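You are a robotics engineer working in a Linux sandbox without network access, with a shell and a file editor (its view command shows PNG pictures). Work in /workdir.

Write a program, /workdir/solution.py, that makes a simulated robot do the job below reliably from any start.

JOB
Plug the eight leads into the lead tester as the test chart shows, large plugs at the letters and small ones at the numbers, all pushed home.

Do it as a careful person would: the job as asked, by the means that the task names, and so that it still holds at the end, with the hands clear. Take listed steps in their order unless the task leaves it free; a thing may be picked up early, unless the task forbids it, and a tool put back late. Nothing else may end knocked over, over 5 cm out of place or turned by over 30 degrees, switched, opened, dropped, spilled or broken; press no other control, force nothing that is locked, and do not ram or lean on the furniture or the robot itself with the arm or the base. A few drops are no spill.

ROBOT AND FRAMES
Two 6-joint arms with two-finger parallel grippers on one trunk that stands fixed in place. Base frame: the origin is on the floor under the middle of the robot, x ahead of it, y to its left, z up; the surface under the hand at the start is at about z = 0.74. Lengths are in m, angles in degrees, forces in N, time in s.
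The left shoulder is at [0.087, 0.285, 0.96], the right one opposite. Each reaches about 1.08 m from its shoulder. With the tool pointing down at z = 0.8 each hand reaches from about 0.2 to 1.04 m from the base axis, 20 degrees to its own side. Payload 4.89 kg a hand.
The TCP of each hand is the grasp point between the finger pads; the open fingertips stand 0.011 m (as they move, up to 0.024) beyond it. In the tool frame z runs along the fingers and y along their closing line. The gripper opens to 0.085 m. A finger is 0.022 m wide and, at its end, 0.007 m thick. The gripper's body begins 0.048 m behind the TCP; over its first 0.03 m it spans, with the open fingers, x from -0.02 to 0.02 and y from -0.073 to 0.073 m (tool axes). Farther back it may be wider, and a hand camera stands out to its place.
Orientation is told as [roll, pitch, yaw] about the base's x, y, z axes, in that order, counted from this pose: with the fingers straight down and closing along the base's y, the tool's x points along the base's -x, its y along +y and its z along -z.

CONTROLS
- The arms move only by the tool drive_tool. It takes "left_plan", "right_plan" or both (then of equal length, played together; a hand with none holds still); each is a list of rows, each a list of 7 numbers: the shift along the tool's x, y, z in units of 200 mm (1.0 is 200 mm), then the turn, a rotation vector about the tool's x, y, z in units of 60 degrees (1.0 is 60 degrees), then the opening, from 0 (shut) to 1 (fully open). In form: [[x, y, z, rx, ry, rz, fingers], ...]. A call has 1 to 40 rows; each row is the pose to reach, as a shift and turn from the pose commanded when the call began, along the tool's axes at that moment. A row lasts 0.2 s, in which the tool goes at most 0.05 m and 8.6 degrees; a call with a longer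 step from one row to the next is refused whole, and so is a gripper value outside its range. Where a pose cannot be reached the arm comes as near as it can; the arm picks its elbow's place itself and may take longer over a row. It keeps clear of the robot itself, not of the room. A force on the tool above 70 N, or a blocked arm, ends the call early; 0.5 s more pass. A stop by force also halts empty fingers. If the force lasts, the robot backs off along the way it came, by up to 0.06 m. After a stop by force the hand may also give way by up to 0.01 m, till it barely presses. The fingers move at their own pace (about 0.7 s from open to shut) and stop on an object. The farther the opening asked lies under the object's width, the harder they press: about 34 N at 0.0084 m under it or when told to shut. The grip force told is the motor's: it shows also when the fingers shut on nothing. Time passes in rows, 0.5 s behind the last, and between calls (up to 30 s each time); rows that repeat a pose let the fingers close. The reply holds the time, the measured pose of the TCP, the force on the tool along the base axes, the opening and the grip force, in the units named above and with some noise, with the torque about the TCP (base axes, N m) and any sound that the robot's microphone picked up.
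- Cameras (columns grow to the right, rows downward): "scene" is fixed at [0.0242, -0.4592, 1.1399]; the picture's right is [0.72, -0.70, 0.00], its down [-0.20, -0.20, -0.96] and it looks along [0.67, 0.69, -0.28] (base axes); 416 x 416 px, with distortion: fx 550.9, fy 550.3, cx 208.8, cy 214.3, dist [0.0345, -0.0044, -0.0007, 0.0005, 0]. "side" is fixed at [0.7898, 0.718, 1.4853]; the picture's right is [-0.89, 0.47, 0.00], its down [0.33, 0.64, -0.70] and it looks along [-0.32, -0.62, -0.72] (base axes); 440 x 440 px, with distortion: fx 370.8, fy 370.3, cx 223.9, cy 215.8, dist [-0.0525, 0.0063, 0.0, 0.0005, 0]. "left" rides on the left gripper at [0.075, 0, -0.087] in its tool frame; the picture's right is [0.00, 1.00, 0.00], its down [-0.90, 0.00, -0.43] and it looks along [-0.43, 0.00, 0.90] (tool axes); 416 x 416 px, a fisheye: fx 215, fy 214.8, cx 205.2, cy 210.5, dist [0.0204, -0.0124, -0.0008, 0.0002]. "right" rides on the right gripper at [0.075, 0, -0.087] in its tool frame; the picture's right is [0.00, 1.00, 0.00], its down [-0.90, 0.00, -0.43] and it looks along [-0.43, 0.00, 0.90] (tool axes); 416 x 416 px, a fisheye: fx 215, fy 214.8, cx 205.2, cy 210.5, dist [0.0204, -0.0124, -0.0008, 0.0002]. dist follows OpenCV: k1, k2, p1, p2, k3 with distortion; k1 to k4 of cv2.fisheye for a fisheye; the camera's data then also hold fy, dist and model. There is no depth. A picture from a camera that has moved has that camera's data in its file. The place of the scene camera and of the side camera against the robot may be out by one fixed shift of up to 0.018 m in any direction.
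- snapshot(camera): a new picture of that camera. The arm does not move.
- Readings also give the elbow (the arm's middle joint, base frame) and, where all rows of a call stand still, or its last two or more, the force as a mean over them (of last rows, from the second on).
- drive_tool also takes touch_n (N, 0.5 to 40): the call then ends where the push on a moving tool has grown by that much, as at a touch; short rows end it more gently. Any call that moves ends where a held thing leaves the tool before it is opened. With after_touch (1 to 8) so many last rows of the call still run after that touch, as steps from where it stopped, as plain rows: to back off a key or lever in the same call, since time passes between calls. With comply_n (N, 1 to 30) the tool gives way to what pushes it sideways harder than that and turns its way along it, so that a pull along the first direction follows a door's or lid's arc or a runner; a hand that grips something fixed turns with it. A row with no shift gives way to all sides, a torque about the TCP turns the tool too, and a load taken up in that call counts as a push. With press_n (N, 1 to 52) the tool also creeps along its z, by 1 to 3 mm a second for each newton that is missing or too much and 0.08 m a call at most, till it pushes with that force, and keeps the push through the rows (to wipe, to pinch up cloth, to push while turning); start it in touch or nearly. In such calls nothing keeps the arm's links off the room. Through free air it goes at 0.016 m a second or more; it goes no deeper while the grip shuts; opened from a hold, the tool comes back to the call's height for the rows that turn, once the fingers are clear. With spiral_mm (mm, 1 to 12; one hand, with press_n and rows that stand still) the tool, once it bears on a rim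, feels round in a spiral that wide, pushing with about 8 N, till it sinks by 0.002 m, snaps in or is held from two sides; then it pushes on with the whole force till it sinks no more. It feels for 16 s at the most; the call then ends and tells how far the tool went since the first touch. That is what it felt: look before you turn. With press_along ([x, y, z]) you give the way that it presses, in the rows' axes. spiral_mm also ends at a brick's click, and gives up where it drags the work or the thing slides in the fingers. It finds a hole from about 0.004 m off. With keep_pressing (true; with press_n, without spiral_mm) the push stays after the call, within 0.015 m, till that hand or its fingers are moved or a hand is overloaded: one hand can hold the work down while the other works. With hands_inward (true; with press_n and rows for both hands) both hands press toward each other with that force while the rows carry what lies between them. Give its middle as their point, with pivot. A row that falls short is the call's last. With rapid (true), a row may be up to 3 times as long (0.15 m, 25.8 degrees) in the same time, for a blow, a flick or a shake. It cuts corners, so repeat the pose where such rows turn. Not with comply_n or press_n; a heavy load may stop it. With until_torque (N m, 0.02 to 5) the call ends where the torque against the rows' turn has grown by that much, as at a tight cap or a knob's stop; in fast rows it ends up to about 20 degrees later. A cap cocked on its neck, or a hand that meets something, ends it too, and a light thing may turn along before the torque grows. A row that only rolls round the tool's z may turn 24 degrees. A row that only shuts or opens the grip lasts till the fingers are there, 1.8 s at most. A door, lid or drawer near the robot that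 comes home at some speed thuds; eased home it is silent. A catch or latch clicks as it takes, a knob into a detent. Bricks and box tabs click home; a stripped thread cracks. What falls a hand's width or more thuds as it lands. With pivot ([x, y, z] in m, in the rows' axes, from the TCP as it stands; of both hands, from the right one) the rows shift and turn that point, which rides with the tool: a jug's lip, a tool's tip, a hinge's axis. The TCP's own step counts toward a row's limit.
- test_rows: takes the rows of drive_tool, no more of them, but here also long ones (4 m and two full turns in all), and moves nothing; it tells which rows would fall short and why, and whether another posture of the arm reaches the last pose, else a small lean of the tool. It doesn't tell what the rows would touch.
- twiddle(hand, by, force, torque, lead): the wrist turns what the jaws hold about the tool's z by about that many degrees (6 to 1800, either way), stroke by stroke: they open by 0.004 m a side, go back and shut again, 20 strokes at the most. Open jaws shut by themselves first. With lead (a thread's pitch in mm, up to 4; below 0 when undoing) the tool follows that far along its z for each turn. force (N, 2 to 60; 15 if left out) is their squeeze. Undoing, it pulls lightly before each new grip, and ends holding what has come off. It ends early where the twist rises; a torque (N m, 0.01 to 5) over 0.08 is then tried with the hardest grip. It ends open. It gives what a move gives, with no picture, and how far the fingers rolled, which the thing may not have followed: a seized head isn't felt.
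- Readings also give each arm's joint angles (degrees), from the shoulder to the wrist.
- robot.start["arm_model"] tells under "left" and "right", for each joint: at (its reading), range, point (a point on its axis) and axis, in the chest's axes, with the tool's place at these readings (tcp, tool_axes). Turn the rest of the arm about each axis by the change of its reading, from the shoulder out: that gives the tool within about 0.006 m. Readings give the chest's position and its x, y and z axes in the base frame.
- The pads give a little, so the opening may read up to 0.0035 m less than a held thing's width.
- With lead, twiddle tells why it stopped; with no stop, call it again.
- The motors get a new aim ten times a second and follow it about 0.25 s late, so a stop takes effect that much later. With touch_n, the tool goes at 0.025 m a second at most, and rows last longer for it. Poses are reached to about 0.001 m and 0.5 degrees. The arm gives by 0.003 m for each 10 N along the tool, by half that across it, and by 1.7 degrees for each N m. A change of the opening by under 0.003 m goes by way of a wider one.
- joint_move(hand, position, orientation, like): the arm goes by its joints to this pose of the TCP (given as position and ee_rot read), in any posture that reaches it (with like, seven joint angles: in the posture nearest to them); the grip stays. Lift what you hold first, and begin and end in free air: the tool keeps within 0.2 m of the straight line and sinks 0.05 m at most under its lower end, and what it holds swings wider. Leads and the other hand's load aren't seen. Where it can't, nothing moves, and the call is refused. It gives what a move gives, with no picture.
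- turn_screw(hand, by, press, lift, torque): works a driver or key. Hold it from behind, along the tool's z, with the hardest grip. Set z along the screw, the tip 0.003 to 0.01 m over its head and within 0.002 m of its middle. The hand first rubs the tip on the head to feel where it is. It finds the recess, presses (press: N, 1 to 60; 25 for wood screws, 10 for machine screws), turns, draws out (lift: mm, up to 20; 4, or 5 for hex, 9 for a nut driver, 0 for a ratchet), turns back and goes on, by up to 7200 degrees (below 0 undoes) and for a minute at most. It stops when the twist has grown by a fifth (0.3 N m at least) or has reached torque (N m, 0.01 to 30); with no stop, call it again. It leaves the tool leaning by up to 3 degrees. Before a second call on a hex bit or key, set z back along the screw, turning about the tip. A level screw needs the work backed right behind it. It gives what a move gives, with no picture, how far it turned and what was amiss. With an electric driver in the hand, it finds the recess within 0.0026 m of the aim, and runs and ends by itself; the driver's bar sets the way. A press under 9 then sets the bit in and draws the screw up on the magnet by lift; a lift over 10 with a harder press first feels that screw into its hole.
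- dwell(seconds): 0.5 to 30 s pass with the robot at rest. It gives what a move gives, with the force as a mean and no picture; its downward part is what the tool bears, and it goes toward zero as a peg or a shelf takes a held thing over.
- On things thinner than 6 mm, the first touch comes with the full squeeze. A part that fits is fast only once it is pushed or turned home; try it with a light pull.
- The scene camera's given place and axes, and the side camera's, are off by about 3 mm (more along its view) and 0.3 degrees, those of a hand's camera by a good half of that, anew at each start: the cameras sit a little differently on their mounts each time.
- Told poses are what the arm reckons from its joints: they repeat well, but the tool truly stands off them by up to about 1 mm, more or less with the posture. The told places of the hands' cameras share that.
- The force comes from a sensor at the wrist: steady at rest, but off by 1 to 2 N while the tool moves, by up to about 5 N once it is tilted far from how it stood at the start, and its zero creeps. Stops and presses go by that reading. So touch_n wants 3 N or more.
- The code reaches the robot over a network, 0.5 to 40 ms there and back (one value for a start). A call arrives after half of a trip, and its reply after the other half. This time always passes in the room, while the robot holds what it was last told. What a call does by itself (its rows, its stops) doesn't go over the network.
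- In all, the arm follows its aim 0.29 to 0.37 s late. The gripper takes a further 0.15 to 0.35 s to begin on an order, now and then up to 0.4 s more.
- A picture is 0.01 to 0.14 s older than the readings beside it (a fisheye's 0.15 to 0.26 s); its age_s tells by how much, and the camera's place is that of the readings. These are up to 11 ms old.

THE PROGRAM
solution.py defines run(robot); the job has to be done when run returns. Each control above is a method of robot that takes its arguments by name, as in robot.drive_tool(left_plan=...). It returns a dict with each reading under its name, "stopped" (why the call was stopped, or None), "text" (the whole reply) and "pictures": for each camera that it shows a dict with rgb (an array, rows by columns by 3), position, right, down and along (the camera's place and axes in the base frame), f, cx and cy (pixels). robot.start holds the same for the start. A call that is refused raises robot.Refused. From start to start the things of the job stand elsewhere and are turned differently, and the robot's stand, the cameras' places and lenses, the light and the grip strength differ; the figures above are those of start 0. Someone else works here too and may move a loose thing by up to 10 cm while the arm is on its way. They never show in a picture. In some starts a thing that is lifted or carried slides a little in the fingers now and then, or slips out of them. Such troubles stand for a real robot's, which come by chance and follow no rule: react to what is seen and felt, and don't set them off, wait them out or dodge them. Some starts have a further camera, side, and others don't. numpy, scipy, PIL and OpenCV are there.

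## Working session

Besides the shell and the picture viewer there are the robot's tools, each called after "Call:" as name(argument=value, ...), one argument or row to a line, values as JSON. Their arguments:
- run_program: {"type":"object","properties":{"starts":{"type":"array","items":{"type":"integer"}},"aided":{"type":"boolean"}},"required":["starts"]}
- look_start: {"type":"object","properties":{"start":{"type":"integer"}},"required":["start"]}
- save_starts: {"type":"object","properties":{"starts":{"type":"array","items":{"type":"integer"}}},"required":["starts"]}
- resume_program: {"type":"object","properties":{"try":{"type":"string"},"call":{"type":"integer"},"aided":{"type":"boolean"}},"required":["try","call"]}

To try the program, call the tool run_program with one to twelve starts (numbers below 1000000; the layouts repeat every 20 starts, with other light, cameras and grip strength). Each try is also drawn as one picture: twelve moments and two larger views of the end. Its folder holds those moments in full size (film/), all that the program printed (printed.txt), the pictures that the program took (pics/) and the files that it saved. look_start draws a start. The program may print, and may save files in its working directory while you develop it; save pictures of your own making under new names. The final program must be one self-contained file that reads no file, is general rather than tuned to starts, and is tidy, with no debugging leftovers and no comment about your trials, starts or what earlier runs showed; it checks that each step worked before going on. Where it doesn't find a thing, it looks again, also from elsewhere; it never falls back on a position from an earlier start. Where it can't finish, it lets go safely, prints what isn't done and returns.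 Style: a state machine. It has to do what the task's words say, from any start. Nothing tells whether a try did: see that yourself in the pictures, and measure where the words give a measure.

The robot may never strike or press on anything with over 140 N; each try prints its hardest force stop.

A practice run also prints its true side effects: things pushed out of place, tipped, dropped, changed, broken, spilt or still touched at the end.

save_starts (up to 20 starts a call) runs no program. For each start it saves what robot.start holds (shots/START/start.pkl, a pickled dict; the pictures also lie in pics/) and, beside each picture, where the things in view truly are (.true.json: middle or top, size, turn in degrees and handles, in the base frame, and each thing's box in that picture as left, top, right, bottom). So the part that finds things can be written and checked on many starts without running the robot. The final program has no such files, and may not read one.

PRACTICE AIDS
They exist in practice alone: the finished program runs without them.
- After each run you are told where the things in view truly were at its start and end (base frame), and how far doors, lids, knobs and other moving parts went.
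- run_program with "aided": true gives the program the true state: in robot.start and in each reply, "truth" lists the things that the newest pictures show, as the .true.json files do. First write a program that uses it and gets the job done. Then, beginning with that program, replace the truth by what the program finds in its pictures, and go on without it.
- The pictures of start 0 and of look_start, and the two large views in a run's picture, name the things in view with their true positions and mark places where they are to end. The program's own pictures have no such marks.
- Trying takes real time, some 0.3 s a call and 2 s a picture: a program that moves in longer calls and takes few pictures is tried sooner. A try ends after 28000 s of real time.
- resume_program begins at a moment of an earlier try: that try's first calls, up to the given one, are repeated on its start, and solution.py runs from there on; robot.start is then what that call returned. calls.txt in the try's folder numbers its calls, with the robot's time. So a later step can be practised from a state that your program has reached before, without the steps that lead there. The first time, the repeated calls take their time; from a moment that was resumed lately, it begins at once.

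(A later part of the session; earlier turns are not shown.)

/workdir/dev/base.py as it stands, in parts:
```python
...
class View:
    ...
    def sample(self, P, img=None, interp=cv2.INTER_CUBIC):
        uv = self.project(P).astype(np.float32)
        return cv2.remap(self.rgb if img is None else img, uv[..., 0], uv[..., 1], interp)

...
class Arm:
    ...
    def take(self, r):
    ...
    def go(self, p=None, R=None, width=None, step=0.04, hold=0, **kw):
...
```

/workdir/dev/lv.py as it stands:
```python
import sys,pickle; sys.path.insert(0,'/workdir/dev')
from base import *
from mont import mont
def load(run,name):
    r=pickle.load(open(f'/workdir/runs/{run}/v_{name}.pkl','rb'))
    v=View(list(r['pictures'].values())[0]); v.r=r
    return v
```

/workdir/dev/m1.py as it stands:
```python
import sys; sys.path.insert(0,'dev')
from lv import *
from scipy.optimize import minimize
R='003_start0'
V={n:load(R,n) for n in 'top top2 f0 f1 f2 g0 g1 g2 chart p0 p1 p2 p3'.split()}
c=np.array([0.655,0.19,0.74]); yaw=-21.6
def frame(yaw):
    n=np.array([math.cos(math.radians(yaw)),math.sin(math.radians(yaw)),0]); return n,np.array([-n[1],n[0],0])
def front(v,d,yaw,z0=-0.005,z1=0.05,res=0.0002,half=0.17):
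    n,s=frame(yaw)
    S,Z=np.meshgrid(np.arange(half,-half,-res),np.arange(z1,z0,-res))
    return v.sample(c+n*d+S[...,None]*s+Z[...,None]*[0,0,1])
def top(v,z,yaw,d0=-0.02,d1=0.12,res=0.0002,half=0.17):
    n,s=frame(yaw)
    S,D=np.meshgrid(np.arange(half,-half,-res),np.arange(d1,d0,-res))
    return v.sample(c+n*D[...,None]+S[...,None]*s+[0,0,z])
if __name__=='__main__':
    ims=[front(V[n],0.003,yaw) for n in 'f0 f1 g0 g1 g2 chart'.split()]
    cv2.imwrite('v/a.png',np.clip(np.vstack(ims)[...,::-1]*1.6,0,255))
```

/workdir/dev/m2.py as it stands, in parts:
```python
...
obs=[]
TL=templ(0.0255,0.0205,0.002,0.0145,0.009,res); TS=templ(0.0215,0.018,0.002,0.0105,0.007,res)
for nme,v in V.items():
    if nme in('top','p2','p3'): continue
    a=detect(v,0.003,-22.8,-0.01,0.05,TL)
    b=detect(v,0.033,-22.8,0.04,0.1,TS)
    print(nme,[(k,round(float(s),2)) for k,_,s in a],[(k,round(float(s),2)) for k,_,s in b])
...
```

Call:
run_program(
  starts=[0],
  aided=true,
)

```text
start 0: the program ran to its end; ended at 87 s after 86 calls; force stops 0; side effects: none; picture: runs/004_start0/film.png
truly, at the start (base frame, m): red test lead middle [0.59, 0.415, 0.743]; red lead large plug middle [0.692, 0.405, 0.747], turned -114.0 degrees; red lead small plug middle [0.635, 0.398, 0.746], turned -114.0 degrees; orange test lead middle [0.514, -0.019, 0.743]; orange lead large plug middle [0.611, -0.041, 0.747], turned -128.0 degrees; orange lead small plug middle [0.553, -0.035, 0.746], turned -128.0 degrees; yellow test lead middle [0.425, 0.185, 0.743]; yellow lead large plug middle [0.525, 0.208, 0.747], turned -83.0 degrees; yellow lead small plug middle [0.48, 0.173, 0.746], turned -83.0 degrees; green test lead middle [0.435, 0.012, 0.743]; green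 lead large plug middle [0.534, 0.038, 0.747], turned -82.0 degrees; green lead small plug middle [0.49, 0.001, 0.746], turned -82.0 degrees; blue test lead middle [0.492, 0.466, 0.743]; blue lead large plug middle [0.594, 0.457, 0.747], turned -102.0 degrees; blue lead small plug middle [0.539, 0.437, 0.746], turned -102.0 degrees; purple test lead middle [0.426, 0.102, 0.743]
truly, at the end (base frame, m): red test lead middle [0.59, 0.415, 0.743]; red lead large plug middle [0.692, 0.405, 0.747], turned -114.0 degrees; red lead small plug middle [0.635, 0.398, 0.746], turned -114.0 degrees; orange test lead middle [0.514, -0.019, 0.743]; orange lead large plug middle [0.611, -0.041, 0.747], turned -128.0 degrees; orange lead small plug middle [0.553, -0.035, 0.746], turned -128.0 degrees; yellow test lead middle [0.425, 0.185, 0.743]; yellow lead large plug middle [0.525, 0.208, 0.747], turned -83.0 degrees; yellow lead small plug middle [0.48, 0.173, 0.746], turned -83.0 degrees; green test lead middle [0.435, 0.012, 0.743]; green lead large plug middle [0.534, 0.038, 0.747], turned -82.0 degrees; green lead small plug middle [0.49, 0.001, 0.746], turned -82.0 degrees; blue test lead middle [0.492, 0.466, 0.743]; blue lead large plug middle [0.594, 0.457, 0.747], turned -102.0 degrees; blue lead small plug middle [0.539, 0.437, 0.746], turned -102.0 degrees; purple test lead middle [0.426, 0.102, 0.743]
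.9495] [0.3, -30.1, -0.1] [-0.8 -1.2  0. ]
   dwell 58.4 [0.5999 0.2499 0.9495] [0.3, -30.2, -0.1] [-0.9 -1.2 -0.1]
   dwell 59.5 [0.5999 0.2499 0.9495] [0.3, -30.2, -0.1] [-0.8 -1.1  0.2]
look chart 1.0 ['stopped', 'text', 'taken', 'truth', 'pictures'] taken
go t=62.0 real=2.0 want=[0.525 0.208 0.82 ] got=[0.5254 0.2086 0.8202] rot=[-0.2, 0.0, 0.2] F=[ 0.4 -0.9 -0.1] T=[0.11, 0.02, 0.0] w=0.0851 gf=0.0 stop=None pics=[]
   dwell 63.0 [0.5254 0.2085 0.8202] [-0.2, 0.0, 0.2] [ 0.4 -0.9  0.1]
   dwell 64.0 [0.5254 0.2085 0.8202] [-0.2, 0.0, 0.2] [ 0.3 -1.   0.1]
   dwell 65.1 [0.5254 0.2085 0.8202] [-0.2, 0.0, 0.2] [ 0.2 -0.9 -0.1]
look p0 1.1 ['stopped', 'text', 'taken', 'truth', 'pictures'] taken
go t=67.0 real=1.6 want=[0.525 0.208 0.78 ] got=[0.5241 0.2072 0.7803] rot=[-0.2, 0.0, -0.3] F=[ 0.5 -1.   0. ] T=[0.14, 0.09, 0.01] w=0.0851 gf=0.0 stop=None pics=[]
   dwell 68.0 [0.5241 0.2072 0.7803] [-0.2, 0.0, -0.3] [ 0.7 -1.2 -0.1]
   dwell 69.0 [0.5241 0.2072 0.7803] [-0.2, 0.0, -0.3] [ 0.2 -1.2  0.4]
   dwell 70.1 [0.5241 0.2072 0.7803] [-0.2, 0.0, -0.3] [ 0.4 -1.   0. ]
look p1 1.1 ['stopped', 'text', 'taken', 'truth', 'pictures'] taken
go t=73.4 real=2.9 want=[0.525 0.208 0.78 ] got=[0.5256 0.2075 0.7802] rot=[-0.1, 0.0, 90.2] F=[ 0.3 -1.2  0.4] T=[0.19, 0.04, -0.01] w=0.0851 gf=0.1 stop=None pics=[]
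   dwell 74.4 [0.5255 0.2074 0.7802] [-0.1, 0.0, 90.1] [ 0.6 -1.2  0.3]
   dwell 75.4 [0.5254 0.2074 0.7802] [-0.1, 0.0, 90.1] [ 1.  -0.7  0.3]
   dwell 76.5 [0.5255 0.2074 0.7802] [-0.1, 0.0, 90.1] [ 0.7 -0.6  0.7]
look p2 1.2 ['stopped', 'text', 'taken', 'truth', 'pictures'] taken
go t=79.3 real=2.9 want=[0.5  0.24 0.78] got=[0.5001 0.2397 0.7799] rot=[0.1, 0.0, 139.7] F=[ 0.6 -0.4  0.2] T=[0.09, 0.06, -0.01] w=0.02 gf=0.1 stop=None pics=[]
   dwell 80.4 [0.5001 0.2397 0.7799] [0.1, 0.0, 139.7] [ 0.3 -0.5  0.3]
   dwell 81.4 [0.5001 0.2397 0.7799] [0.1, 0.0, 139.7] [ 0.2 -0.6  0.3]
   dwell 82.5 [0.5001 0.2397 0.7799] [0.1, 0.0, 139.7] [ 0.1 -0.3  0.3]
look p3 1.3 ['stopped', 'text', 'taken', 'truth', 'pictures'] taken
go t=84.1 real=1.0 want=[0.5  0.24 0.78] got=[0.4999 0.2412 0.7802] rot=[0.1, 0.0, 140.2] F=[ 0.9 -0.9  0. ] T=[0.13, 0.1, 0.0] w=0.0 gf=27.3 stop=None pics=[]
   dwell 85.2 [0.4999 0.2412 0.7802] [0.1, 0.0, 140.2] [ 0.7 -0.9 -0.1]
   dwell 86.2 [0.4999 0.2412 0.7802] [0.1, 0.0, 140.2] [ 0.6 -0.8  0.4]
   dwell 87.2 [0.4999 0.2412 0.7802] [0.1, 0.0, 140.2] [ 0.4 -0.9  0.1]
look p4 1.1 ['stopped', 'text', 'taken', 'truth', 'pictures'] taken
```

```bash
cd /workdir; sed -i "s/R='003_start0'/R='004_start0'/; s/'top top2 f0 f1 f2 g0 g1 g2 chart p0 p1 p2 p3'/'top top2 f0 f1 f2 g0 g1 g2 h0 h1 h2 chart p0 p1 p2 p3'/; s/c=np.array(\[0.655,0.19,0.74\]); yaw=-21.6/c=np.array([0.657,0.188,0.74]); yaw=-23/" dev/m1.py; sed -i 's/0.003,-22.8/0.0,-23/; s/0.033,-22.8/0.032,-23/; s/TS=templ(0.0215,0.018,0.002,0.0105,0.007,res)/TS=templ(0.0225,0.019,0.002,0.010,0.007,res)/' dev/m2.py; python3 dev/m2.py
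cat > dev/e3.py <<'E'

def run(robot):
    L = Arm(robot, 'left')
    L.go([0.55, 0.2, 0.85])
    def raw(rows, tag, **kw):
        p = L.p
        r = L.take(robot.drive_tool(left_plan=rows, **kw)); print(tag, r['t'], L.p, np.round((L.p-p)*1000, 1), r['left_ee_rot'], L.F, r['left_width'])
    for i in range(8): raw([[0,0,0,0,0,0,1]], 'zero')
    for i in range(6): raw([[0,0,0,0,0,0,1]]*4, 'zero4')
    for i in range(10): raw([[0.005,0,0,0,0,0,1]], 'x1mm')
    for i in range(6): raw([[0.05,0,0,0,0,0,1]], 'x10mm')
    for i in range(6): raw([[-0.05,0,0,0,0,0,1]]*4, 'x-10mm hold')
    for i in range(6): raw([[-0.025,0,0,0,0,0,1]], 'x-5mm touch', touch_n=10)
    for i in range(6): raw([[0,0,0,0,0,0,0.3+0.1*i]], 'grip')
    for i in range(8): raw([[0,0.2*(-1)**i,0,0,0,0,0.8]], 'y40')
    print(L.r['text'])
E
cat dev/base.py dev/e3.py > solution.py
```

```text
top2 [] [(0, 0.79), (1, 0.8), (2, 0.76), (5, 0.73)]
f0 [(0, 0.94), (1, 0.94), (3, 0.72), (4, 0.91), (5, 0.88)] []
f1 [(0, 0.9), (1, 0.76), (3, 0.94), (4, 0.94), (7, 0.92)] []
f2 [(2, 0.87), (3, 0.89), (4, 0.73), (6, 0.91), (7, 0.96)] []
g0 [(1, 0.77), (2, 0.85), (3, 0.88), (4, 0.91), (5, 0.93), (6, 0.94), (7, 0.92)] [(1, 0.74), (2, 0.77), (3, 0.81), (6, 0.77), (7, 0.76)]
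g1 [(0, 0.89), (1, 0.91), (2, 0.93), (3, 0.93), (4, 0.92), (5, 0.93), (6, 0.91), (7, 0.89)] [(0, 0.79), (3, 0.78), (4, 0.77), (7, 0.75)]
g2 [(0, 0.92), (1, 0.92), (2, 0.93), (3, 0.92), (4, 0.89), (5, 0.88)] [(0, 0.8), (1, 0.79), (4, 0.76), (5, 0.76)]
h0 [(1, 0.75), (2, 0.81), (3, 0.85), (4, 0.88), (5, 0.89), (6, 0.89), (7, 0.89)] [(0, 0.81), (1, 0.78), (2, 0.84), (3, 0.8), (5, 0.74), (6, 0.74), (7, 0.74)]
h1 [(0, 0.89), (1, 0.89), (2, 0.88), (3, 0.88), (4, 0.83), (5, 0.81), (6, 0.77)] [(0, 0.83), (1, 0.77), (2, 0.77), (4, 0.76), (5, 0.77), (6, 0.75), (7, 0.73)]
h2 [(0, 0.91), (1, 0.91), (2, 0.92), (3, 0.94), (4, 0.94), (5, 0.93), (6, 0.91), (7, 0.91)] [(0, 0.82), (1, 0.79), (3, 0.78), (4, 0.76), (6, 0.74), (7, 0.75)]
chart [(0, 0.79), (1, 0.8), (2, 0.83), (3, 0.84), (4, 0.85), (5, 0.86), (6, 0.86), (7, 0.85)] [(0, 0.75), (1, 0.75), (2, 0.73), (3, 0.73), (6, 0.73), (7, 0.72)]
p0 [(1, 0.8), (2, 0.72), (3, 0.9), (4, 0.92), (5, 0.8), (7, 0.8)] []
p1 [] []
[ 6.554900e-01  1.884700e-01 -2.321901e+01  3.798000e-02  3.395000e-02
  7.613000e-01  8.075600e-01 -3.200000e-04 -1.720000e-03 -2.140000e-03
  2.340000e-03 -5.700000e-04  4.600000e-03] 0.15547232742951902
[8.000e-05 9.000e-05 2.499e-02 1.000e-05 9.000e-05 1.700e-04 1.700e-04
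 1.200e-04 1.500e-04 1.200e-04 5.300e-04 4.800e-04 2.900e-04]
('top2', 1, 0) [0.25 0.25]; ('top2', 1, 1) [0.14 0.14]; ('top2', 1, 2) [-0.01  0.01]; ('top2', 1, 5) [0.15 0.11]; ('f0', 0, 0) [-0.12  0.07]; ('f0', 0, 1) [-0.11  0.06]; ('f0', 0, 3) [0.29 0.08]; ('f0', 0, 4) [-0.15  0.03]; ('f0', 0, 5) [-0.17  0.01]; ('f1', 0, 0) [ 0.02 -0.05]; ('f1', 0, 1) [ 0.14 -0.07]; ('f1', 0, 3) [-0.12 -0.05]; ('f1', 0, 4) [-0.05 -0.05]; ('f1', 0, 7) [-0.33 -0.1 ]; ('f2', 0, 2) [-0.15  0.04]; ('f2', 0, 3) [0.06 0.18]; ('f2', 0, 4) [-0.35  0.07]; ('f2', 0, 6) [-0.17  0.05]; ('f2', 0, 7) [-0.08  0.04]; ('g0', 0, 1) [-0.13 -0.01]; ('g0', 0, 2) [-0.15 -0.18]; ('g0', 0, 3) [-0.08 -0.08]; ('g0', 0, 4) [-0.11 -0.13]; ('g0', 0, 5) [-0.13 -0.18]; ('g0', 0, 6) [-0.12 -0.23]; ('g0', 0, 7) [-0.11 -0.12]; ('g0', 1, 1) [-0.   -0.07]; ('g0', 1, 2) [-0.1  -0.12]; ('g0', 1, 3) [-0.12 -0.  ]; ('g0', 1, 6) [-0.12 -0.27]; ('g0', 1, 7) [ 0.34 -0.11]; ('g1', 0, 0) [-0.16  0.16]; ('g1', 0, 1) [-0.09  0.14]; ('g1', 0, 2) [-0.21  0.11]; ('g1', 0, 3) [-0.04  0.24]; ('g1', 0, 4) [0.1  0.19]; ('g1', 0, 5) [-0.01  0.14]; ('g1', 0, 6) [0.11 0.08]; ('g1', 0, 7) [-0.06  0.17]; ('g1', 1, 0) [-0.27  0.07]; ('g1', 1, 3) [-0.11  0.04]; ('g1', 1, 4) [-0.07  0.19]; ('g1', 1, 7) [0.07 0.15]; ('g2', 0, 0) [-0.34  0.04]; ('g2', 0, 1) [-0.2   0.17]; ('g2', 0, 2) [-0.01 -0.04]; ('g2', 0, 3) [-0.16  0.08]; ('g2', 0, 4) [-0.13  0.18]; ('g2', 0, 5) [-0.18  0.13]; ('g2', 1, 0) [-0.15  0.11]; ('g2', 1, 1) [-0.2   0.03]; ('g2', 1, 4) [-0.13  0.  ]; ('g2', 1, 5) [-0.19  0.11]; ('h0', 0, 1) [0.24 0.27]; ('h0', 0, 2) [0.2  0.16]; ('h0', 0, 3) [0.11 0.  ]; ('h0', 0, 4) [0.14 0.05]; ('h0', 0, 5) [-0.03 -0.18]; ('h0', 0, 6) [-0.01 -0.28]; ('h0', 0, 7) [-0.1  -0.32]; ('h0', 1, 0) [0.26 0.11]; ('h0', 1, 1) [0.27 0.06]; ('h0', 1, 2) [ 0.14 -0.08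]; ('h0', 1, 3) [-0.03 -0.07]; ('h0', 1, 5) [0.22 0.1 ]; ('h0', 1, 6) [0.52 0.21]; ('h0', 1, 7) [ 0.05 -0.21]; ('h1', 0, 0) [-0.06 -0.31]; ('h1', 0, 1) [ 0.05 -0.28]; ('h1', 0, 2) [ 0.06 -0.17]; ('h1', 0, 3) [ 0.14 -0.13]; ('h1', 0, 4) [ 0.11 -0.03]; ('h1', 0, 5) [0.16 0.01]; ('h1', 0, 6) [0.02 0.16]; ('h1', 1, 0) [-0.12 -0.41]; ('h1', 1, 1) [ 0.04 -0.27]; ('h1', 1, 2) [-0.17 -0.12]; ('h1', 1, 4) [ 0.31 -0.15]; ('h1', 1, 5) [-0.05  0.03]; ('h1', 1, 6) [ 0.12 -0.04]; ('h1', 1, 7) [0.09 0.11]; ('h2', 0, 0) [-0.16 -0.16]; ('h2', 0, 1) [0.03 0.02]; ('h2', 0, 2) [0.23 0.03]; ('h2', 0, 3) [0.29 0.04]; ('h2', 0, 4) [ 0.38 -0.12]; ('h2', 0, 5) [ 0.29 -0.12]; ('h2', 0, 6) [ 0.24 -0.11]; ('h2', 0, 7) [ 0.22 -0.1 ]; ('h2', 1, 0) [0.05 0.13]; ('h2', 1, 1) [0.09 0.08]; ('h2', 1, 3) [ 0.04 -0.03]; ('h2', 1, 4) [0.39 0.13]; ('h2', 1, 6) [0.18 0.01]; ('h2', 1, 7) [0.22 0.14]; ('chart', 0, 0) [0.1  0.14]; ('chart', 0, 1) [0.2  0.07]; ('chart', 0, 2) [ 0.13 -0.06]; ('chart', 0, 3) [-0.04 -0.02]; ('chart', 0, 4) [ 0.03 -0.11]; ('chart', 0, 5) [ 0.   -0.13]; ('chart', 0, 6) [-0.09 -0.16]; ('chart', 0, 7) [-0.05 -0.25]; ('chart', 1, 0) [0.19 0.15]; ('chart', 1, 1) [0.   0.04]; ('chart', 1, 2) [ 0.01 -0.02]; ('chart', 1, 3) [ 0.11 -0.06]; ('chart', 1, 6) [ 0.02 -0.16]; ('chart', 1, 7) [-0.03 -0.11]; ('p0', 0, 1) [-0.07  0.08]; ('p0', 0, 2) [-0.08 -0.08]; ('p0', 0, 3) [-0.14  0.  ]; ('p0', 0, 4) [-0.14 -0.04]; ('p0', 0, 5) [-0.44 -0.04]; ('p0', 0, 7) [0.09 0.08]; 
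```

Call:
run_program(
  starts=[0],
  aided=true,
)

```text
start 0: the program ran to its end; ended at 59 s after 57 calls; force stops 0; side effects: none; picture: runs/005_start0/film.png
truly, at the start (base frame, m): red test lead middle [0.59, 0.415, 0.743]; red lead large plug middle [0.692, 0.405, 0.747], turned -114.0 degrees; red lead small plug middle [0.635, 0.398, 0.746], turned -114.0 degrees; orange test lead middle [0.514, -0.019, 0.743]; orange lead large plug middle [0.611, -0.041, 0.747], turned -128.0 degrees; orange lead small plug middle [0.553, -0.035, 0.746], turned -128.0 degrees; yellow test lead middle [0.425, 0.185, 0.743]; yellow lead large plug middle [0.525, 0.208, 0.747], turned -83.0 degrees; yellow lead small plug middle [0.48, 0.173, 0.746], turned -83.0 degrees; green test lead middle [0.435, 0.012, 0.743]; green lead large plug middle [0.534, 0.038, 0.747], turned -82.0 degrees; green lead small plug middle [0.49, 0.001, 0.746], turned -82.0 degrees; blue test lead middle [0.492, 0.466, 0.743]; blue lead large plug middle [0.594, 0.457, 0.747], turned -102.0 degrees; blue lead small plug middle [0.539, 0.437, 0.746], turned -102.0 degrees; purple test lead middle [0.426, 0.102, 0.743]
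truly, at the end (base frame, m): red test lead middle [0.59, 0.415, 0.743]; red lead large plug middle [0.692, 0.405, 0.747], turned -114.0 degrees; red lead small plug middle [0.635, 0.398, 0.746], turned -114.0 degrees; orange test lead middle [0.514, -0.019, 0.743]; orange lead large plug middle [0.611, -0.041, 0.747], turned -128.0 degrees; orange lead small plug middle [0.553, -0.035, 0.746], turned -128.0 degrees; yellow test lead middle [0.425, 0.185, 0.743]; yellow lead large plug middle [0.525, 0.208, 0.747], turned -83.0 degrees; yellow lead small plug middle [0.48, 0.173, 0.746], turned -83.0 degrees; green test lead middle [0.435, 0.012, 0.743]; green lead large plug middle [0.534, 0.038, 0.747], turned -82.0 degrees; green lead small plug middle [0.49, 0.001, 0.746], turned -82.0 degrees; blue test lead middle [0.492, 0.466, 0.743]; blue lead large plug middle [0.594, 0.457, 0.747], turned -102.0 degrees; blue lead small plug middle [0.539, 0.437, 0.746], turned -102.0 degrees; purple test lead middle [0.426, 0.102, 0.743]
0.2] [0.0, 0.0, 0.0] [ 0.4 -1.1  0.2] 0.0851
x-5mm touch 40.8 [0.5495 0.1996 0.85  ] [ 4.3 -0.1 -0.2] [0.0, 0.0, 0.0] [-0.5 -0.6  0. ] 0.0851
x-5mm touch 41.6 [0.5552 0.2002 0.8503] [5.7 0.6 0.3] [0.0, 0.0, 0.0] [-0.2 -0.9  0.4] 0.0851
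x-5mm touch 42.5 [0.5597 0.2002 0.85  ] [ 4.5  0.  -0.3] [0.0, 0.0, 0.0] [-0.4 -0.4  0.7] 0.0851
x-5mm touch 43.3 [0.565  0.1994 0.85  ] [ 5.3 -0.8  0. ] [0.0, 0.0, 0.0] [-0.3 -1.1 -0.3] 0.0851
x-5mm touch 44.1 [0.5699 0.2002 0.8502] [4.9 0.8 0.2] [0.0, 0.0, 0.0] [ 0.2 -1.2 -0.2] 0.0851
grip 46.0 [0.5699 0.2002 0.8502] [0. 0. 0.] [0.0, 0.0, 0.0] [ 0.3 -1.3  0.2] 0.0259
grip 47.2 [0.57   0.2002 0.8502] [0.1 0.  0. ] [0.0, 0.0, 0.0] [ 0.5 -0.8  0.1] 0.034
grip 48.8 [0.5699 0.2002 0.8502] [-0.1  0.   0. ] [0.0, 0.0, 0.0] [ 0.2 -0.7  0.2] 0.0428
grip 50.0 [0.5699 0.2002 0.8502] [0. 0. 0.] [0.0, 0.0, 0.0] [ 0.1 -1.1 -0.1] 0.0508
grip 51.3 [0.5699 0.2002 0.8502] [0. 0. 0.] [0.0, 0.0, 0.0] [ 0.2 -1.1  0.5] 0.0599
grip 52.3 [0.57   0.2002 0.8502] [0.1 0.  0. ] [0.0, 0.0, 0.0] [ 0.3 -0.4  0.1] 0.068
y40 53.1 [0.5701 0.2404 0.85  ] [ 0.1 40.2 -0.2] [-0.2, 0.0, 0.0] [ 0.7 -1.4 -0.1] 0.068
y40 53.9 [0.5695 0.1999 0.8498] [ -0.6 -40.5  -0.2] [0.1, 0.0, 0.0] [ 0.  -0.3 -0.1] 0.068
y40 54.8 [0.5698 0.2399 0.8496] [ 0.3 40.  -0.2] [-0.2, 0.0, 0.0] [ 0.1 -1.3  0.3] 0.068
y40 55.6 [0.5701 0.1995 0.8495] [  0.3 -40.4  -0.1] [0.1, 0.0, 0.0] [ 0.4 -0.9  0.2] 0.068
y40 56.4 [0.5703 0.2401 0.85  ] [ 0.2 40.6  0.5] [-0.2, 0.0, 0.0] [ 0.5 -0.7 -0.1] 0.068
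y40 57.2 [0.5702 0.2002 0.85  ] [ -0.1 -39.9   0. ] [0.1, 0.0, 0.0] [-0.1 -0.9 -0.1] 0.068
y40 58.1 [0.5698 0.24   0.8503] [-0.4 39.8  0.3] [-0.2, 0.0, 0.0] [ 0.6 -1.6  0.1] 0.068
y40 58.9 [0.5701 0.1995 0.8501] [  0.3 -40.5  -0.2] [0.1, 0.0, 0.0] [ 1.2 -1.  -0.3] 0.068
t: 58.9
left_position: [0.5701, 0.1995, 0.8501]
left_ee_rot: [0.1, 0.0, 0.0]
left_ft_force: [1.2, -1.0, -0.3]
left_torque: [0.14, 0.19, 0.0]
left_width: 0.068
left_gripper_force: 0.1
left_joint angles: [9.5, 20.8, 0.0, 111.8, 132.6, 90.1, 9.5]
left_elbow: [0.2081, 0.3879, 1.357]
right_position: [0.5531, -0.0893, 1.0954]
right_ee_rot: [0.1, 0.0, 0.0]
right_ft_force: [0.8, -0.1, -0.3]
right_torque: [0.0, 0.1, 0.01]
right_width: 0.0851
right_gripper_force: 0.1
right_joint angles: [20.8, 12.0, 0.0, 83.6, 95.6, 90.0, 20.8]
right_elbow: [0.14, -0.382, 1.376]
left joints allow a turn about the tool's z of: [180.0, -160.0]
chest position: [0.0001, 0.0001, 0.9598]
chest axes: [[1.0, 0.0, -0.0001], [0.0, 1.0, 0.0001], [0.0001, -0.0001, 1.0]]
```

```bash
cd /workdir; head -30 runs/005_start0/printed.txt
```

```text
go t=2.2 real=1.9 want=[0.55 0.2  0.85] got=[0.55   0.1999 0.8497] rot=[0.1, 0.0, 0.0] F=[ 0.4 -0.4  0.6] T=[0.07, 0.05, 0.01] w=0.0851 gf=0.0 stop=None pics=[]
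zero 3.1 [0.55   0.1998 0.85  ] [ 0.  -0.1  0.3] [0.0, 0.0, 0.0] [ 1.1 -0.2  0.2] 0.0851
zero 3.9 [0.55   0.1998 0.85  ] [0. 0. 0.] [0.0, 0.0, 0.0] [ 0.9 -0.5  0.5] 0.0851
zero 4.7 [0.55   0.1998 0.85  ] [0. 0. 0.] [0.0, 0.0, 0.0] [ 0.8 -0.7  0.5] 0.0851
zero 5.5 [0.55   0.1998 0.85  ] [0. 0. 0.] [0.0, 0.0, 0.0] [ 0.6 -0.4  0.6] 0.0851
zero 6.4 [0.55   0.1998 0.85  ] [0. 0. 0.] [0.0, 0.0, 0.0] [ 0.3 -0.4  0.8] 0.0851
zero 7.2 [0.55   0.1998 0.85  ] [0. 0. 0.] [0.0, 0.0, 0.0] [ 0.3 -0.5  0.5] 0.0851
zero 8.0 [0.55   0.1998 0.85  ] [0. 0. 0.] [0.0, 0.0, 0.0] [ 0.7 -0.6  0.1] 0.0851
zero 8.8 [0.55   0.1998 0.85  ] [0. 0. 0.] [0.0, 0.0, 0.0] [ 0.5 -0.4  0.3] 0.0851
zero4 10.3 [0.55   0.1998 0.85  ] [0. 0. 0.] [0.0, 0.0, 0.0] [ 0.6 -0.4  0.4] 0.0851
zero4 11.7 [0.55   0.1998 0.85  ] [0. 0. 0.] [0.0, 0.0, 0.0] [ 0.4 -0.8  0.5] 0.0851
zero4 13.1 [0.55   0.1998 0.85  ] [0. 0. 0.] [0.0, 0.0, 0.0] [ 0.4 -1.   0.5] 0.0851
zero4 14.6 [0.55   0.1998 0.85  ] [0. 0. 0.] [0.0, 0.0, 0.0] [ 0.1 -0.8  0.8] 0.0851
zero4 16.0 [0.55   0.1998 0.85  ] [0. 0. 0.] [0.0, 0.0, 0.0] [ 0.3 -1.1  1. ] 0.0851
zero4 17.4 [0.55   0.1998 0.85  ] [0. 0. 0.] [0.0, 0.0, 0.0] [ 0.  -1.1  0.5] 0.0851
x1mm 18.2 [0.55   0.1998 0.85  ] [0. 0. 0.] [0.0, 0.0, 0.0] [ 0.2 -1.1  0.8] 0.0851
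x1mm 19.1 [0.5484 0.1997 0.8501] [-1.6 -0.1  0.1] [0.0, 0.0, 0.0] [-0.5 -1.4  0.8] 0.0851
x1mm 19.9 [0.5469 0.1998 0.8497] [-1.5  0.1 -0.4] [0.0, 0.0, 0.0] [-0.1 -0.7  0.3] 0.0851
x1mm 20.7 [0.5462 0.2004 0.8498] [-0.7  0.6  0.1] [0.0, 0.0, 0.0] [ 0.5 -0.7  0.7] 0.0851
x1mm 21.5 [0.5458 0.1998 0.8502] [-0.4 -0.6  0.4] [0.0, 0.0, 0.0] [ 0.5 -0.7  0.3] 0.0851
x1mm 22.4 [0.5441 0.1998 0.8499] [-1.7  0.  -0.3] [0.0, 0.0, 0.0] [ 0.8 -1.3  0. ] 0.0851
x1mm 23.2 [0.5433 0.2004 0.85  ] [-0.8  0.6  0.1] [0.0, 0.0, 0.0] [ 0.7 -0.9  0.3] 0.0851
x1mm 24.0 [0.5426 0.1995 0.85  ] [-0.7 -0.9  0. ] [0.0, 0.0, 0.0] [ 0.8 -0.6  0.8] 0.0851
x1mm 24.8 [0.5413 0.1995 0.85  ] [-1.3  0.   0. ] [0.0, 0.0, 0.0] [ 0.4 -0.7  0.1] 0.0851
x1mm 25.7 [0.5399 0.1996 0.8499] [-1.4  0.1 -0.1] [0.0, 0.0, 0.0] [ 1.  -0.7 -0.2] 0.0851
x10mm 26.5 [0.5299 0.2    0.85  ] [-10.    0.4   0.1] [0.0, -0.1, 0.0] [ 0.5 -1.1  0.4] 0.0851
x10mm 27.3 [0.5205 0.2003 0.8498] [-9.4  0.3 -0.2] [0.0, -0.1, 0.0] [ 1.1 -1.   1. ] 0.0851
x10mm 28.1 [0.5104 0.1998 0.8498] [-10.1  -0.5   0. ] [0.0, -0.1, 0.0] [ 0.5 -0.7  0.1] 0.0851
x10mm 29.0 [0.5003 0.2001 0.8499] [-10.1   0.3   0.1] [0.0, -0.1, 0.0] [ 0.8 -0.9  0.4] 0.0851
x10mm 29.8 [0.4895 0.1998 0.8498] [-10.8  -0.3  -0.1] [0.0, -0.1, 0.0] [ 0.4 -0.8 -0.1] 0.0851
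```

```bash
cd /workdir; cat > dev/m3.py <<'E'
import sys; sys.path.insert(0,'dev')
import m1
from m1 import *
x=np.load('dev/x0.npy')
for v in V.values():
    v.pos=v.pos+v.R.T@x[7:10]; v.R=Rot.from_rotvec(x[10:13]).as_matrix()@v.R
m1.c[:2]=x[:2]; yaw=x[2]
n,s=frame(yaw); c=m1.c
def grid(im,step,ox=0,oy=0,col=(0,255,0)):
    im=np.clip(im[...,::-1]*1.0,0,255).astype(np.uint8).copy()
    for X in np.arange(ox%step,im.shape[1],step):
        for Y in np.arange(oy%step,im.shape[0],step): cv2.circle(im,(int(X),int(Y)),1,col,-1)
    return im
if __name__=='__main__':
    # mean socket
    out=[]
    for t,names in ((0,[('f1',3),('f1',4),('f0',0),('f0',1),('f2',6),('f2',7),('h2',3),('h2',4),('g1',3),('g1',4)]),(1,[('g1',3),('g1',4),('g2',0),('g2',1),('g0',6),('g0',7),('h2',3),('h2',4),('h0',2)])):
        S,Z=np.meshgrid(np.arange(0.02,-0.02,-0.00005),np.arange(0.028,-0.028,-0.00005))
        ims=[V[nm].sample(np.array([x[0],x[1],x[5+t]])+s*(3.5-k)*x[3]+n*x[4]*t+S[...,None]*s+Z[...,None]*[0,0,1]).astype(float) for nm,k in names]
        m=np.mean(ims,0); out.append(grid(m*2,20,0,0))
        g=m.mean(2)
        print('row',g[555:565].mean(0)[::10].round().astype(int)); print('col',g[:,395:405].mean(1)[::10].round().astype(int))
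    cv2.imwrite('v/a.png',np.hstack(out))
    ims=[top(V['top2'],0.044,yaw,-0.02,0.05,half=0.18),top(V['h2'],0.044,yaw,-0.02,0.05,half=0.18),top(V['top'],0.088,yaw,0.02,0.125,half=0.18),top(V['top2'],0.088,yaw,0.02,0.125,half=0.18)]
    cv2.imwrite('v/b.png',np.vstack([grid(i*1.3,25) for i in ims]))
E
python3 dev/m3.py
```

```text
row [74 74 75 75 75 75 74 75 75 76 77 78 76 69 54 35 24 24 38 57 71 79 79 75
 64 47 31 20 16 15 16 18 18 18 18 18 18 18 18 18 18 18 18 18 18 18 19 19
 18 17 17 15 15 19 31 47 63 76 82 83 76 60 40 26 24 37 56 72 81 84 83 82
 81 81 82 82 82 82 83 83]
col [ 38  32  45  69  94 113 123 126 125 120 114 106  99  92  87  85  83  82
  83  83  83  83  83  83  82  82  83  83  83  83  83  84  84  81  74  60
  45  31  26  32  46  63  75  82  83  78  68  54  41  30  22  18  17  17
  17  18  18  19  18  18  17  17  18  25  33  46  57  66  71  69  60  47
  36  30  31  37  46  56  63  67  69  69  69  69  68  67  66  65  63  60
  57  54  52  51  51  51  52  54  55  57  57  57  57  58  59  59  60  61
  62  63  64  64]
row [83 83 83 83 83 83 83 82 83 83 84 85 82 74 58 39 26 27 41 61 76 83 85 85
 85 85 84 82 75 62 46 30 20 18 18 19 19 19 20 19 19 19 19 19 19 20 19 19
 22 31 46 63 75 81 83 84 85 86 86 83 75 60 41 28 27 38 57 74 83 85 85 86
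 85 84 84 84 84 85 85 85]
col [127  98  88 108 137 146 143 132 119 106  96  91  89  89  91  92  92  92
  92  92  92  92  91  90  90  90  90  89  89  89  89  89  90  89  86  76
  59  39  26  28  43  63  78  86  89  88  86  81  69  54  38  25  21  19
  20  20  19  19  19  19  19  23  31  44  57  70  78  83  83  80  69  54
  38  28  27  37  51  63  71  75  75  75  74  74  74  74  73  73  72  72
  72  72  71  71  69  68  67  67  69  72  77  82  87  91  93  94  95  95
  96  96  90  82]
```

View /workdir/v/a.png

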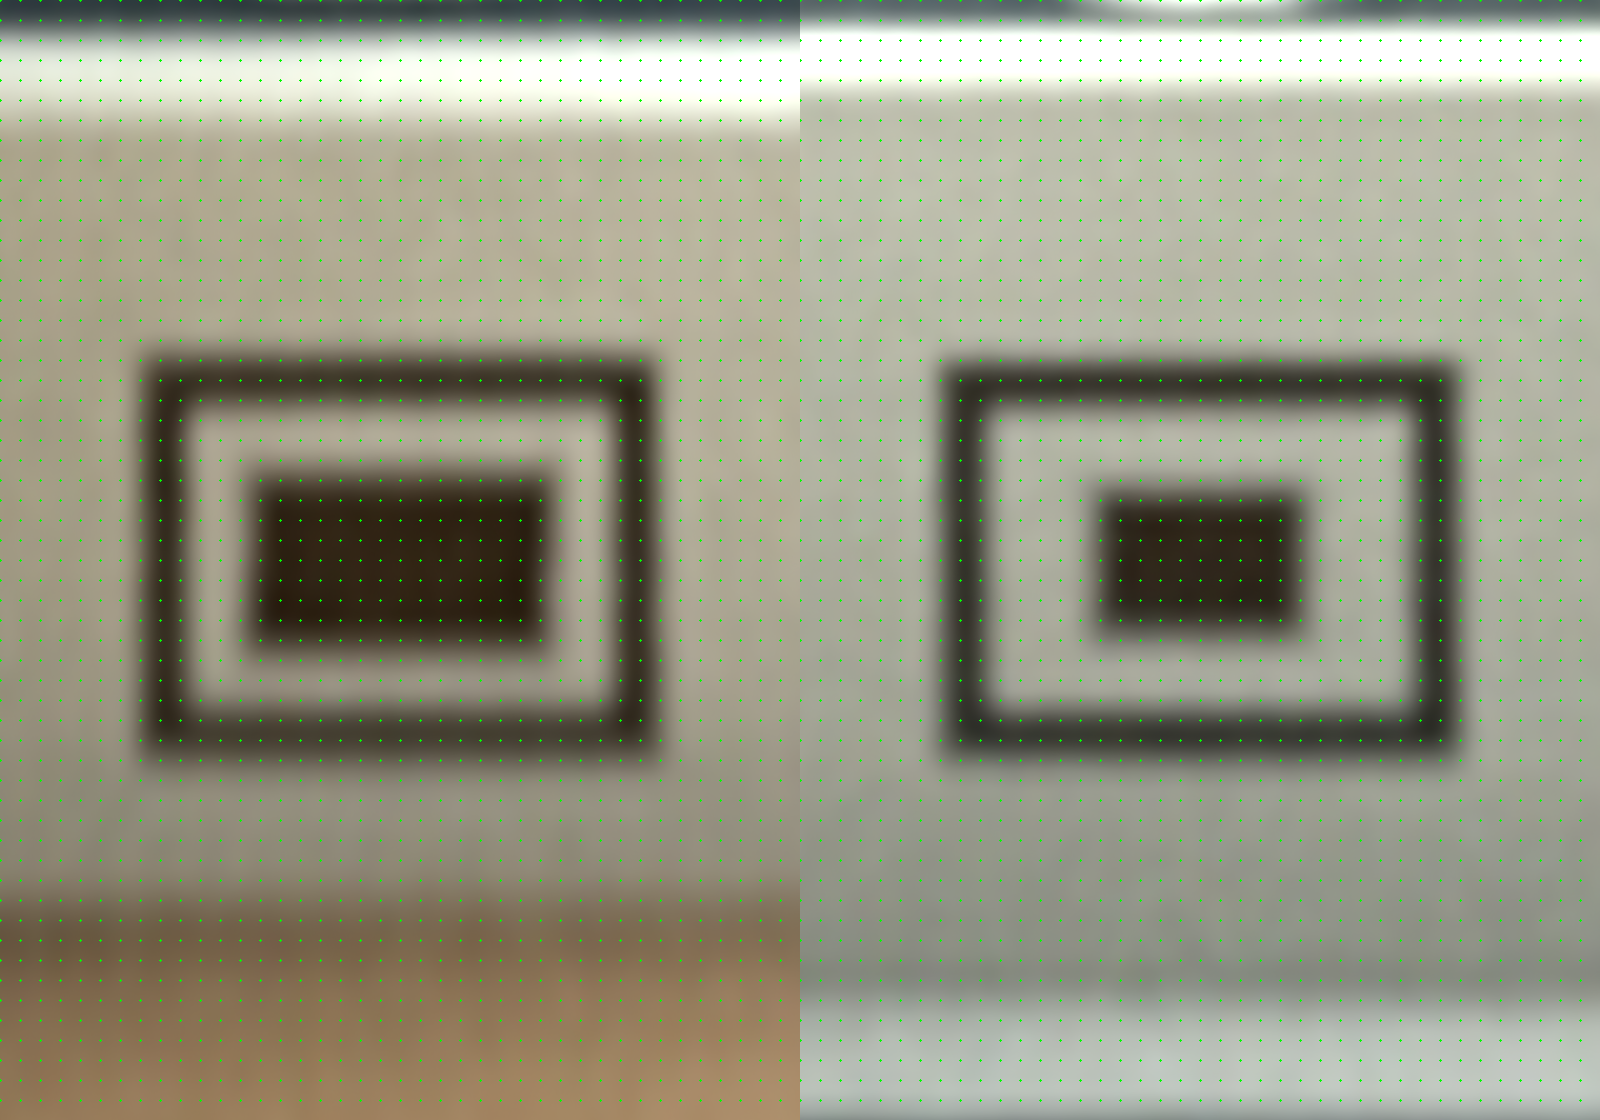

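View /workdir/v/b.png

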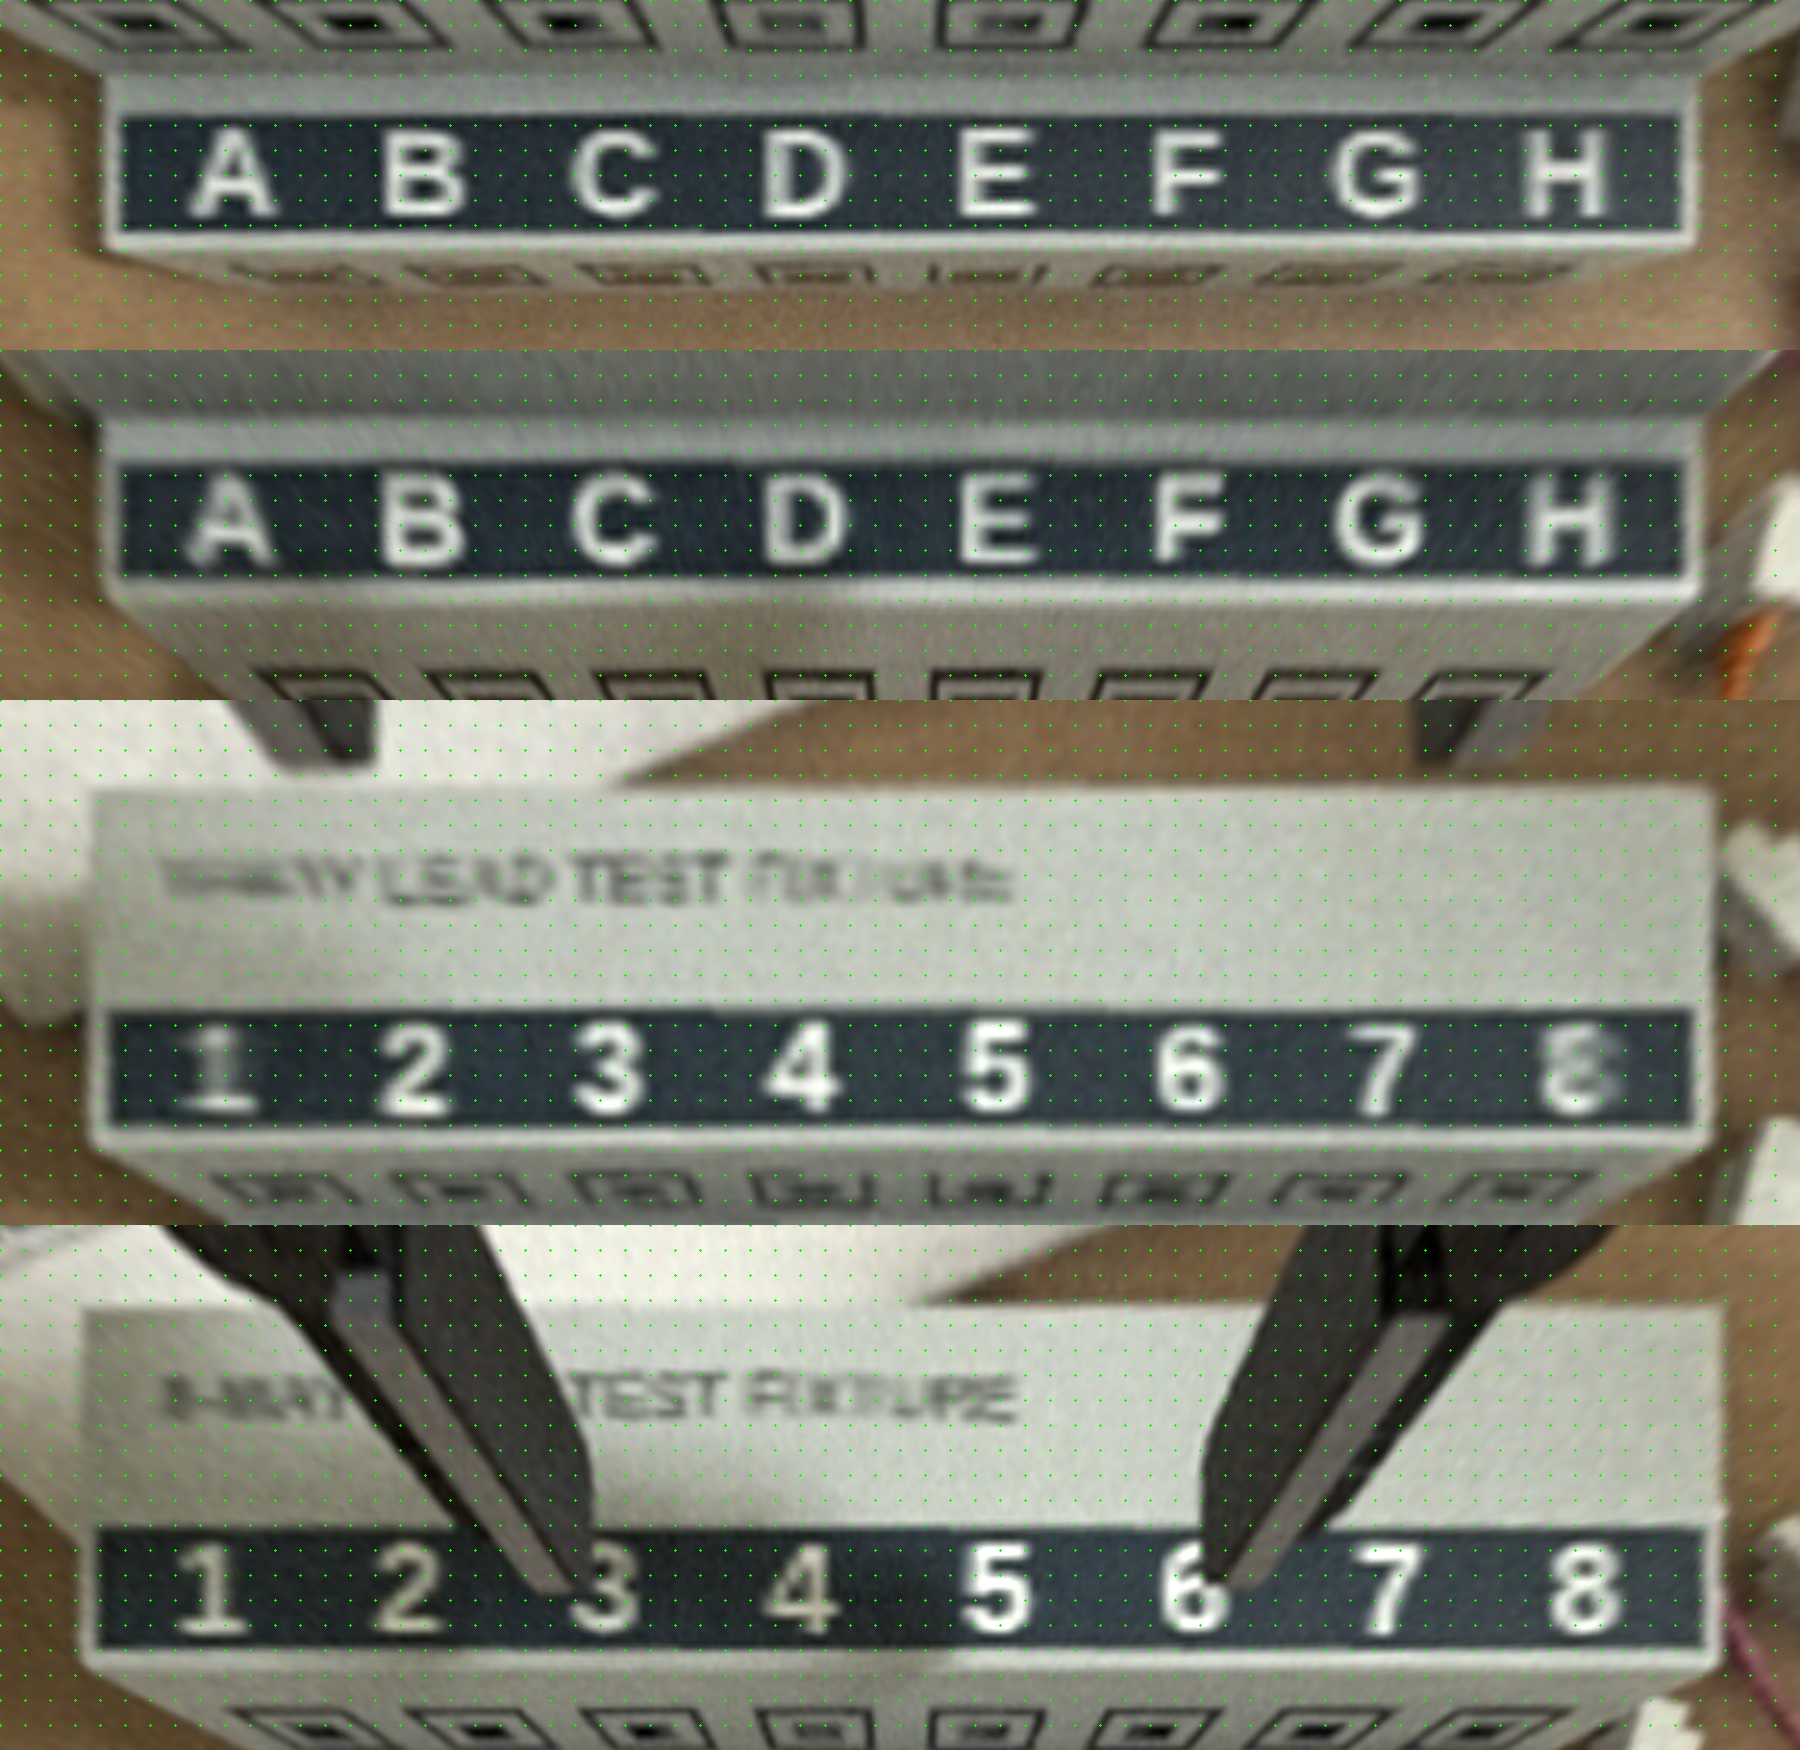

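```bash
cd /workdir; cat > dev/m4.py <<'E'
from m3 import *
def patch(v,cx,cy,z,yaw,res=0.0001,hl=0.035,hw=0.018):
    n,s=frame(yaw)
    A,B=np.meshgrid(np.arange(-hl,hl,res),np.arange(hw,-hw,-res))
    return v.sample(np.array([cx,cy,z])+A[...,None]*n+B[...,None]*s)
rows=[]
for nm,P,yw,z in (('p1',(0.525,0.208),7,(0.755,0.7518)),('p2',(0.525,0.208),7,(0.755,0.7518)),('p1',(0.48,0.173),7,(0.752,0.7495)),('p2',(0.48,0.173),7,(0.752,0.7495)),('p3',(0.525,0.208),7,(0.755,0.7518))):
    rows.append(np.hstack([grid(patch(V[nm],*P,zz,yw),50,350,180,(0,0,255)) for zz in z]))
cv2.imwrite('v/a.png',np.vstack(rows))
E
python3 dev/m4.py
```

```text
(no output)
```

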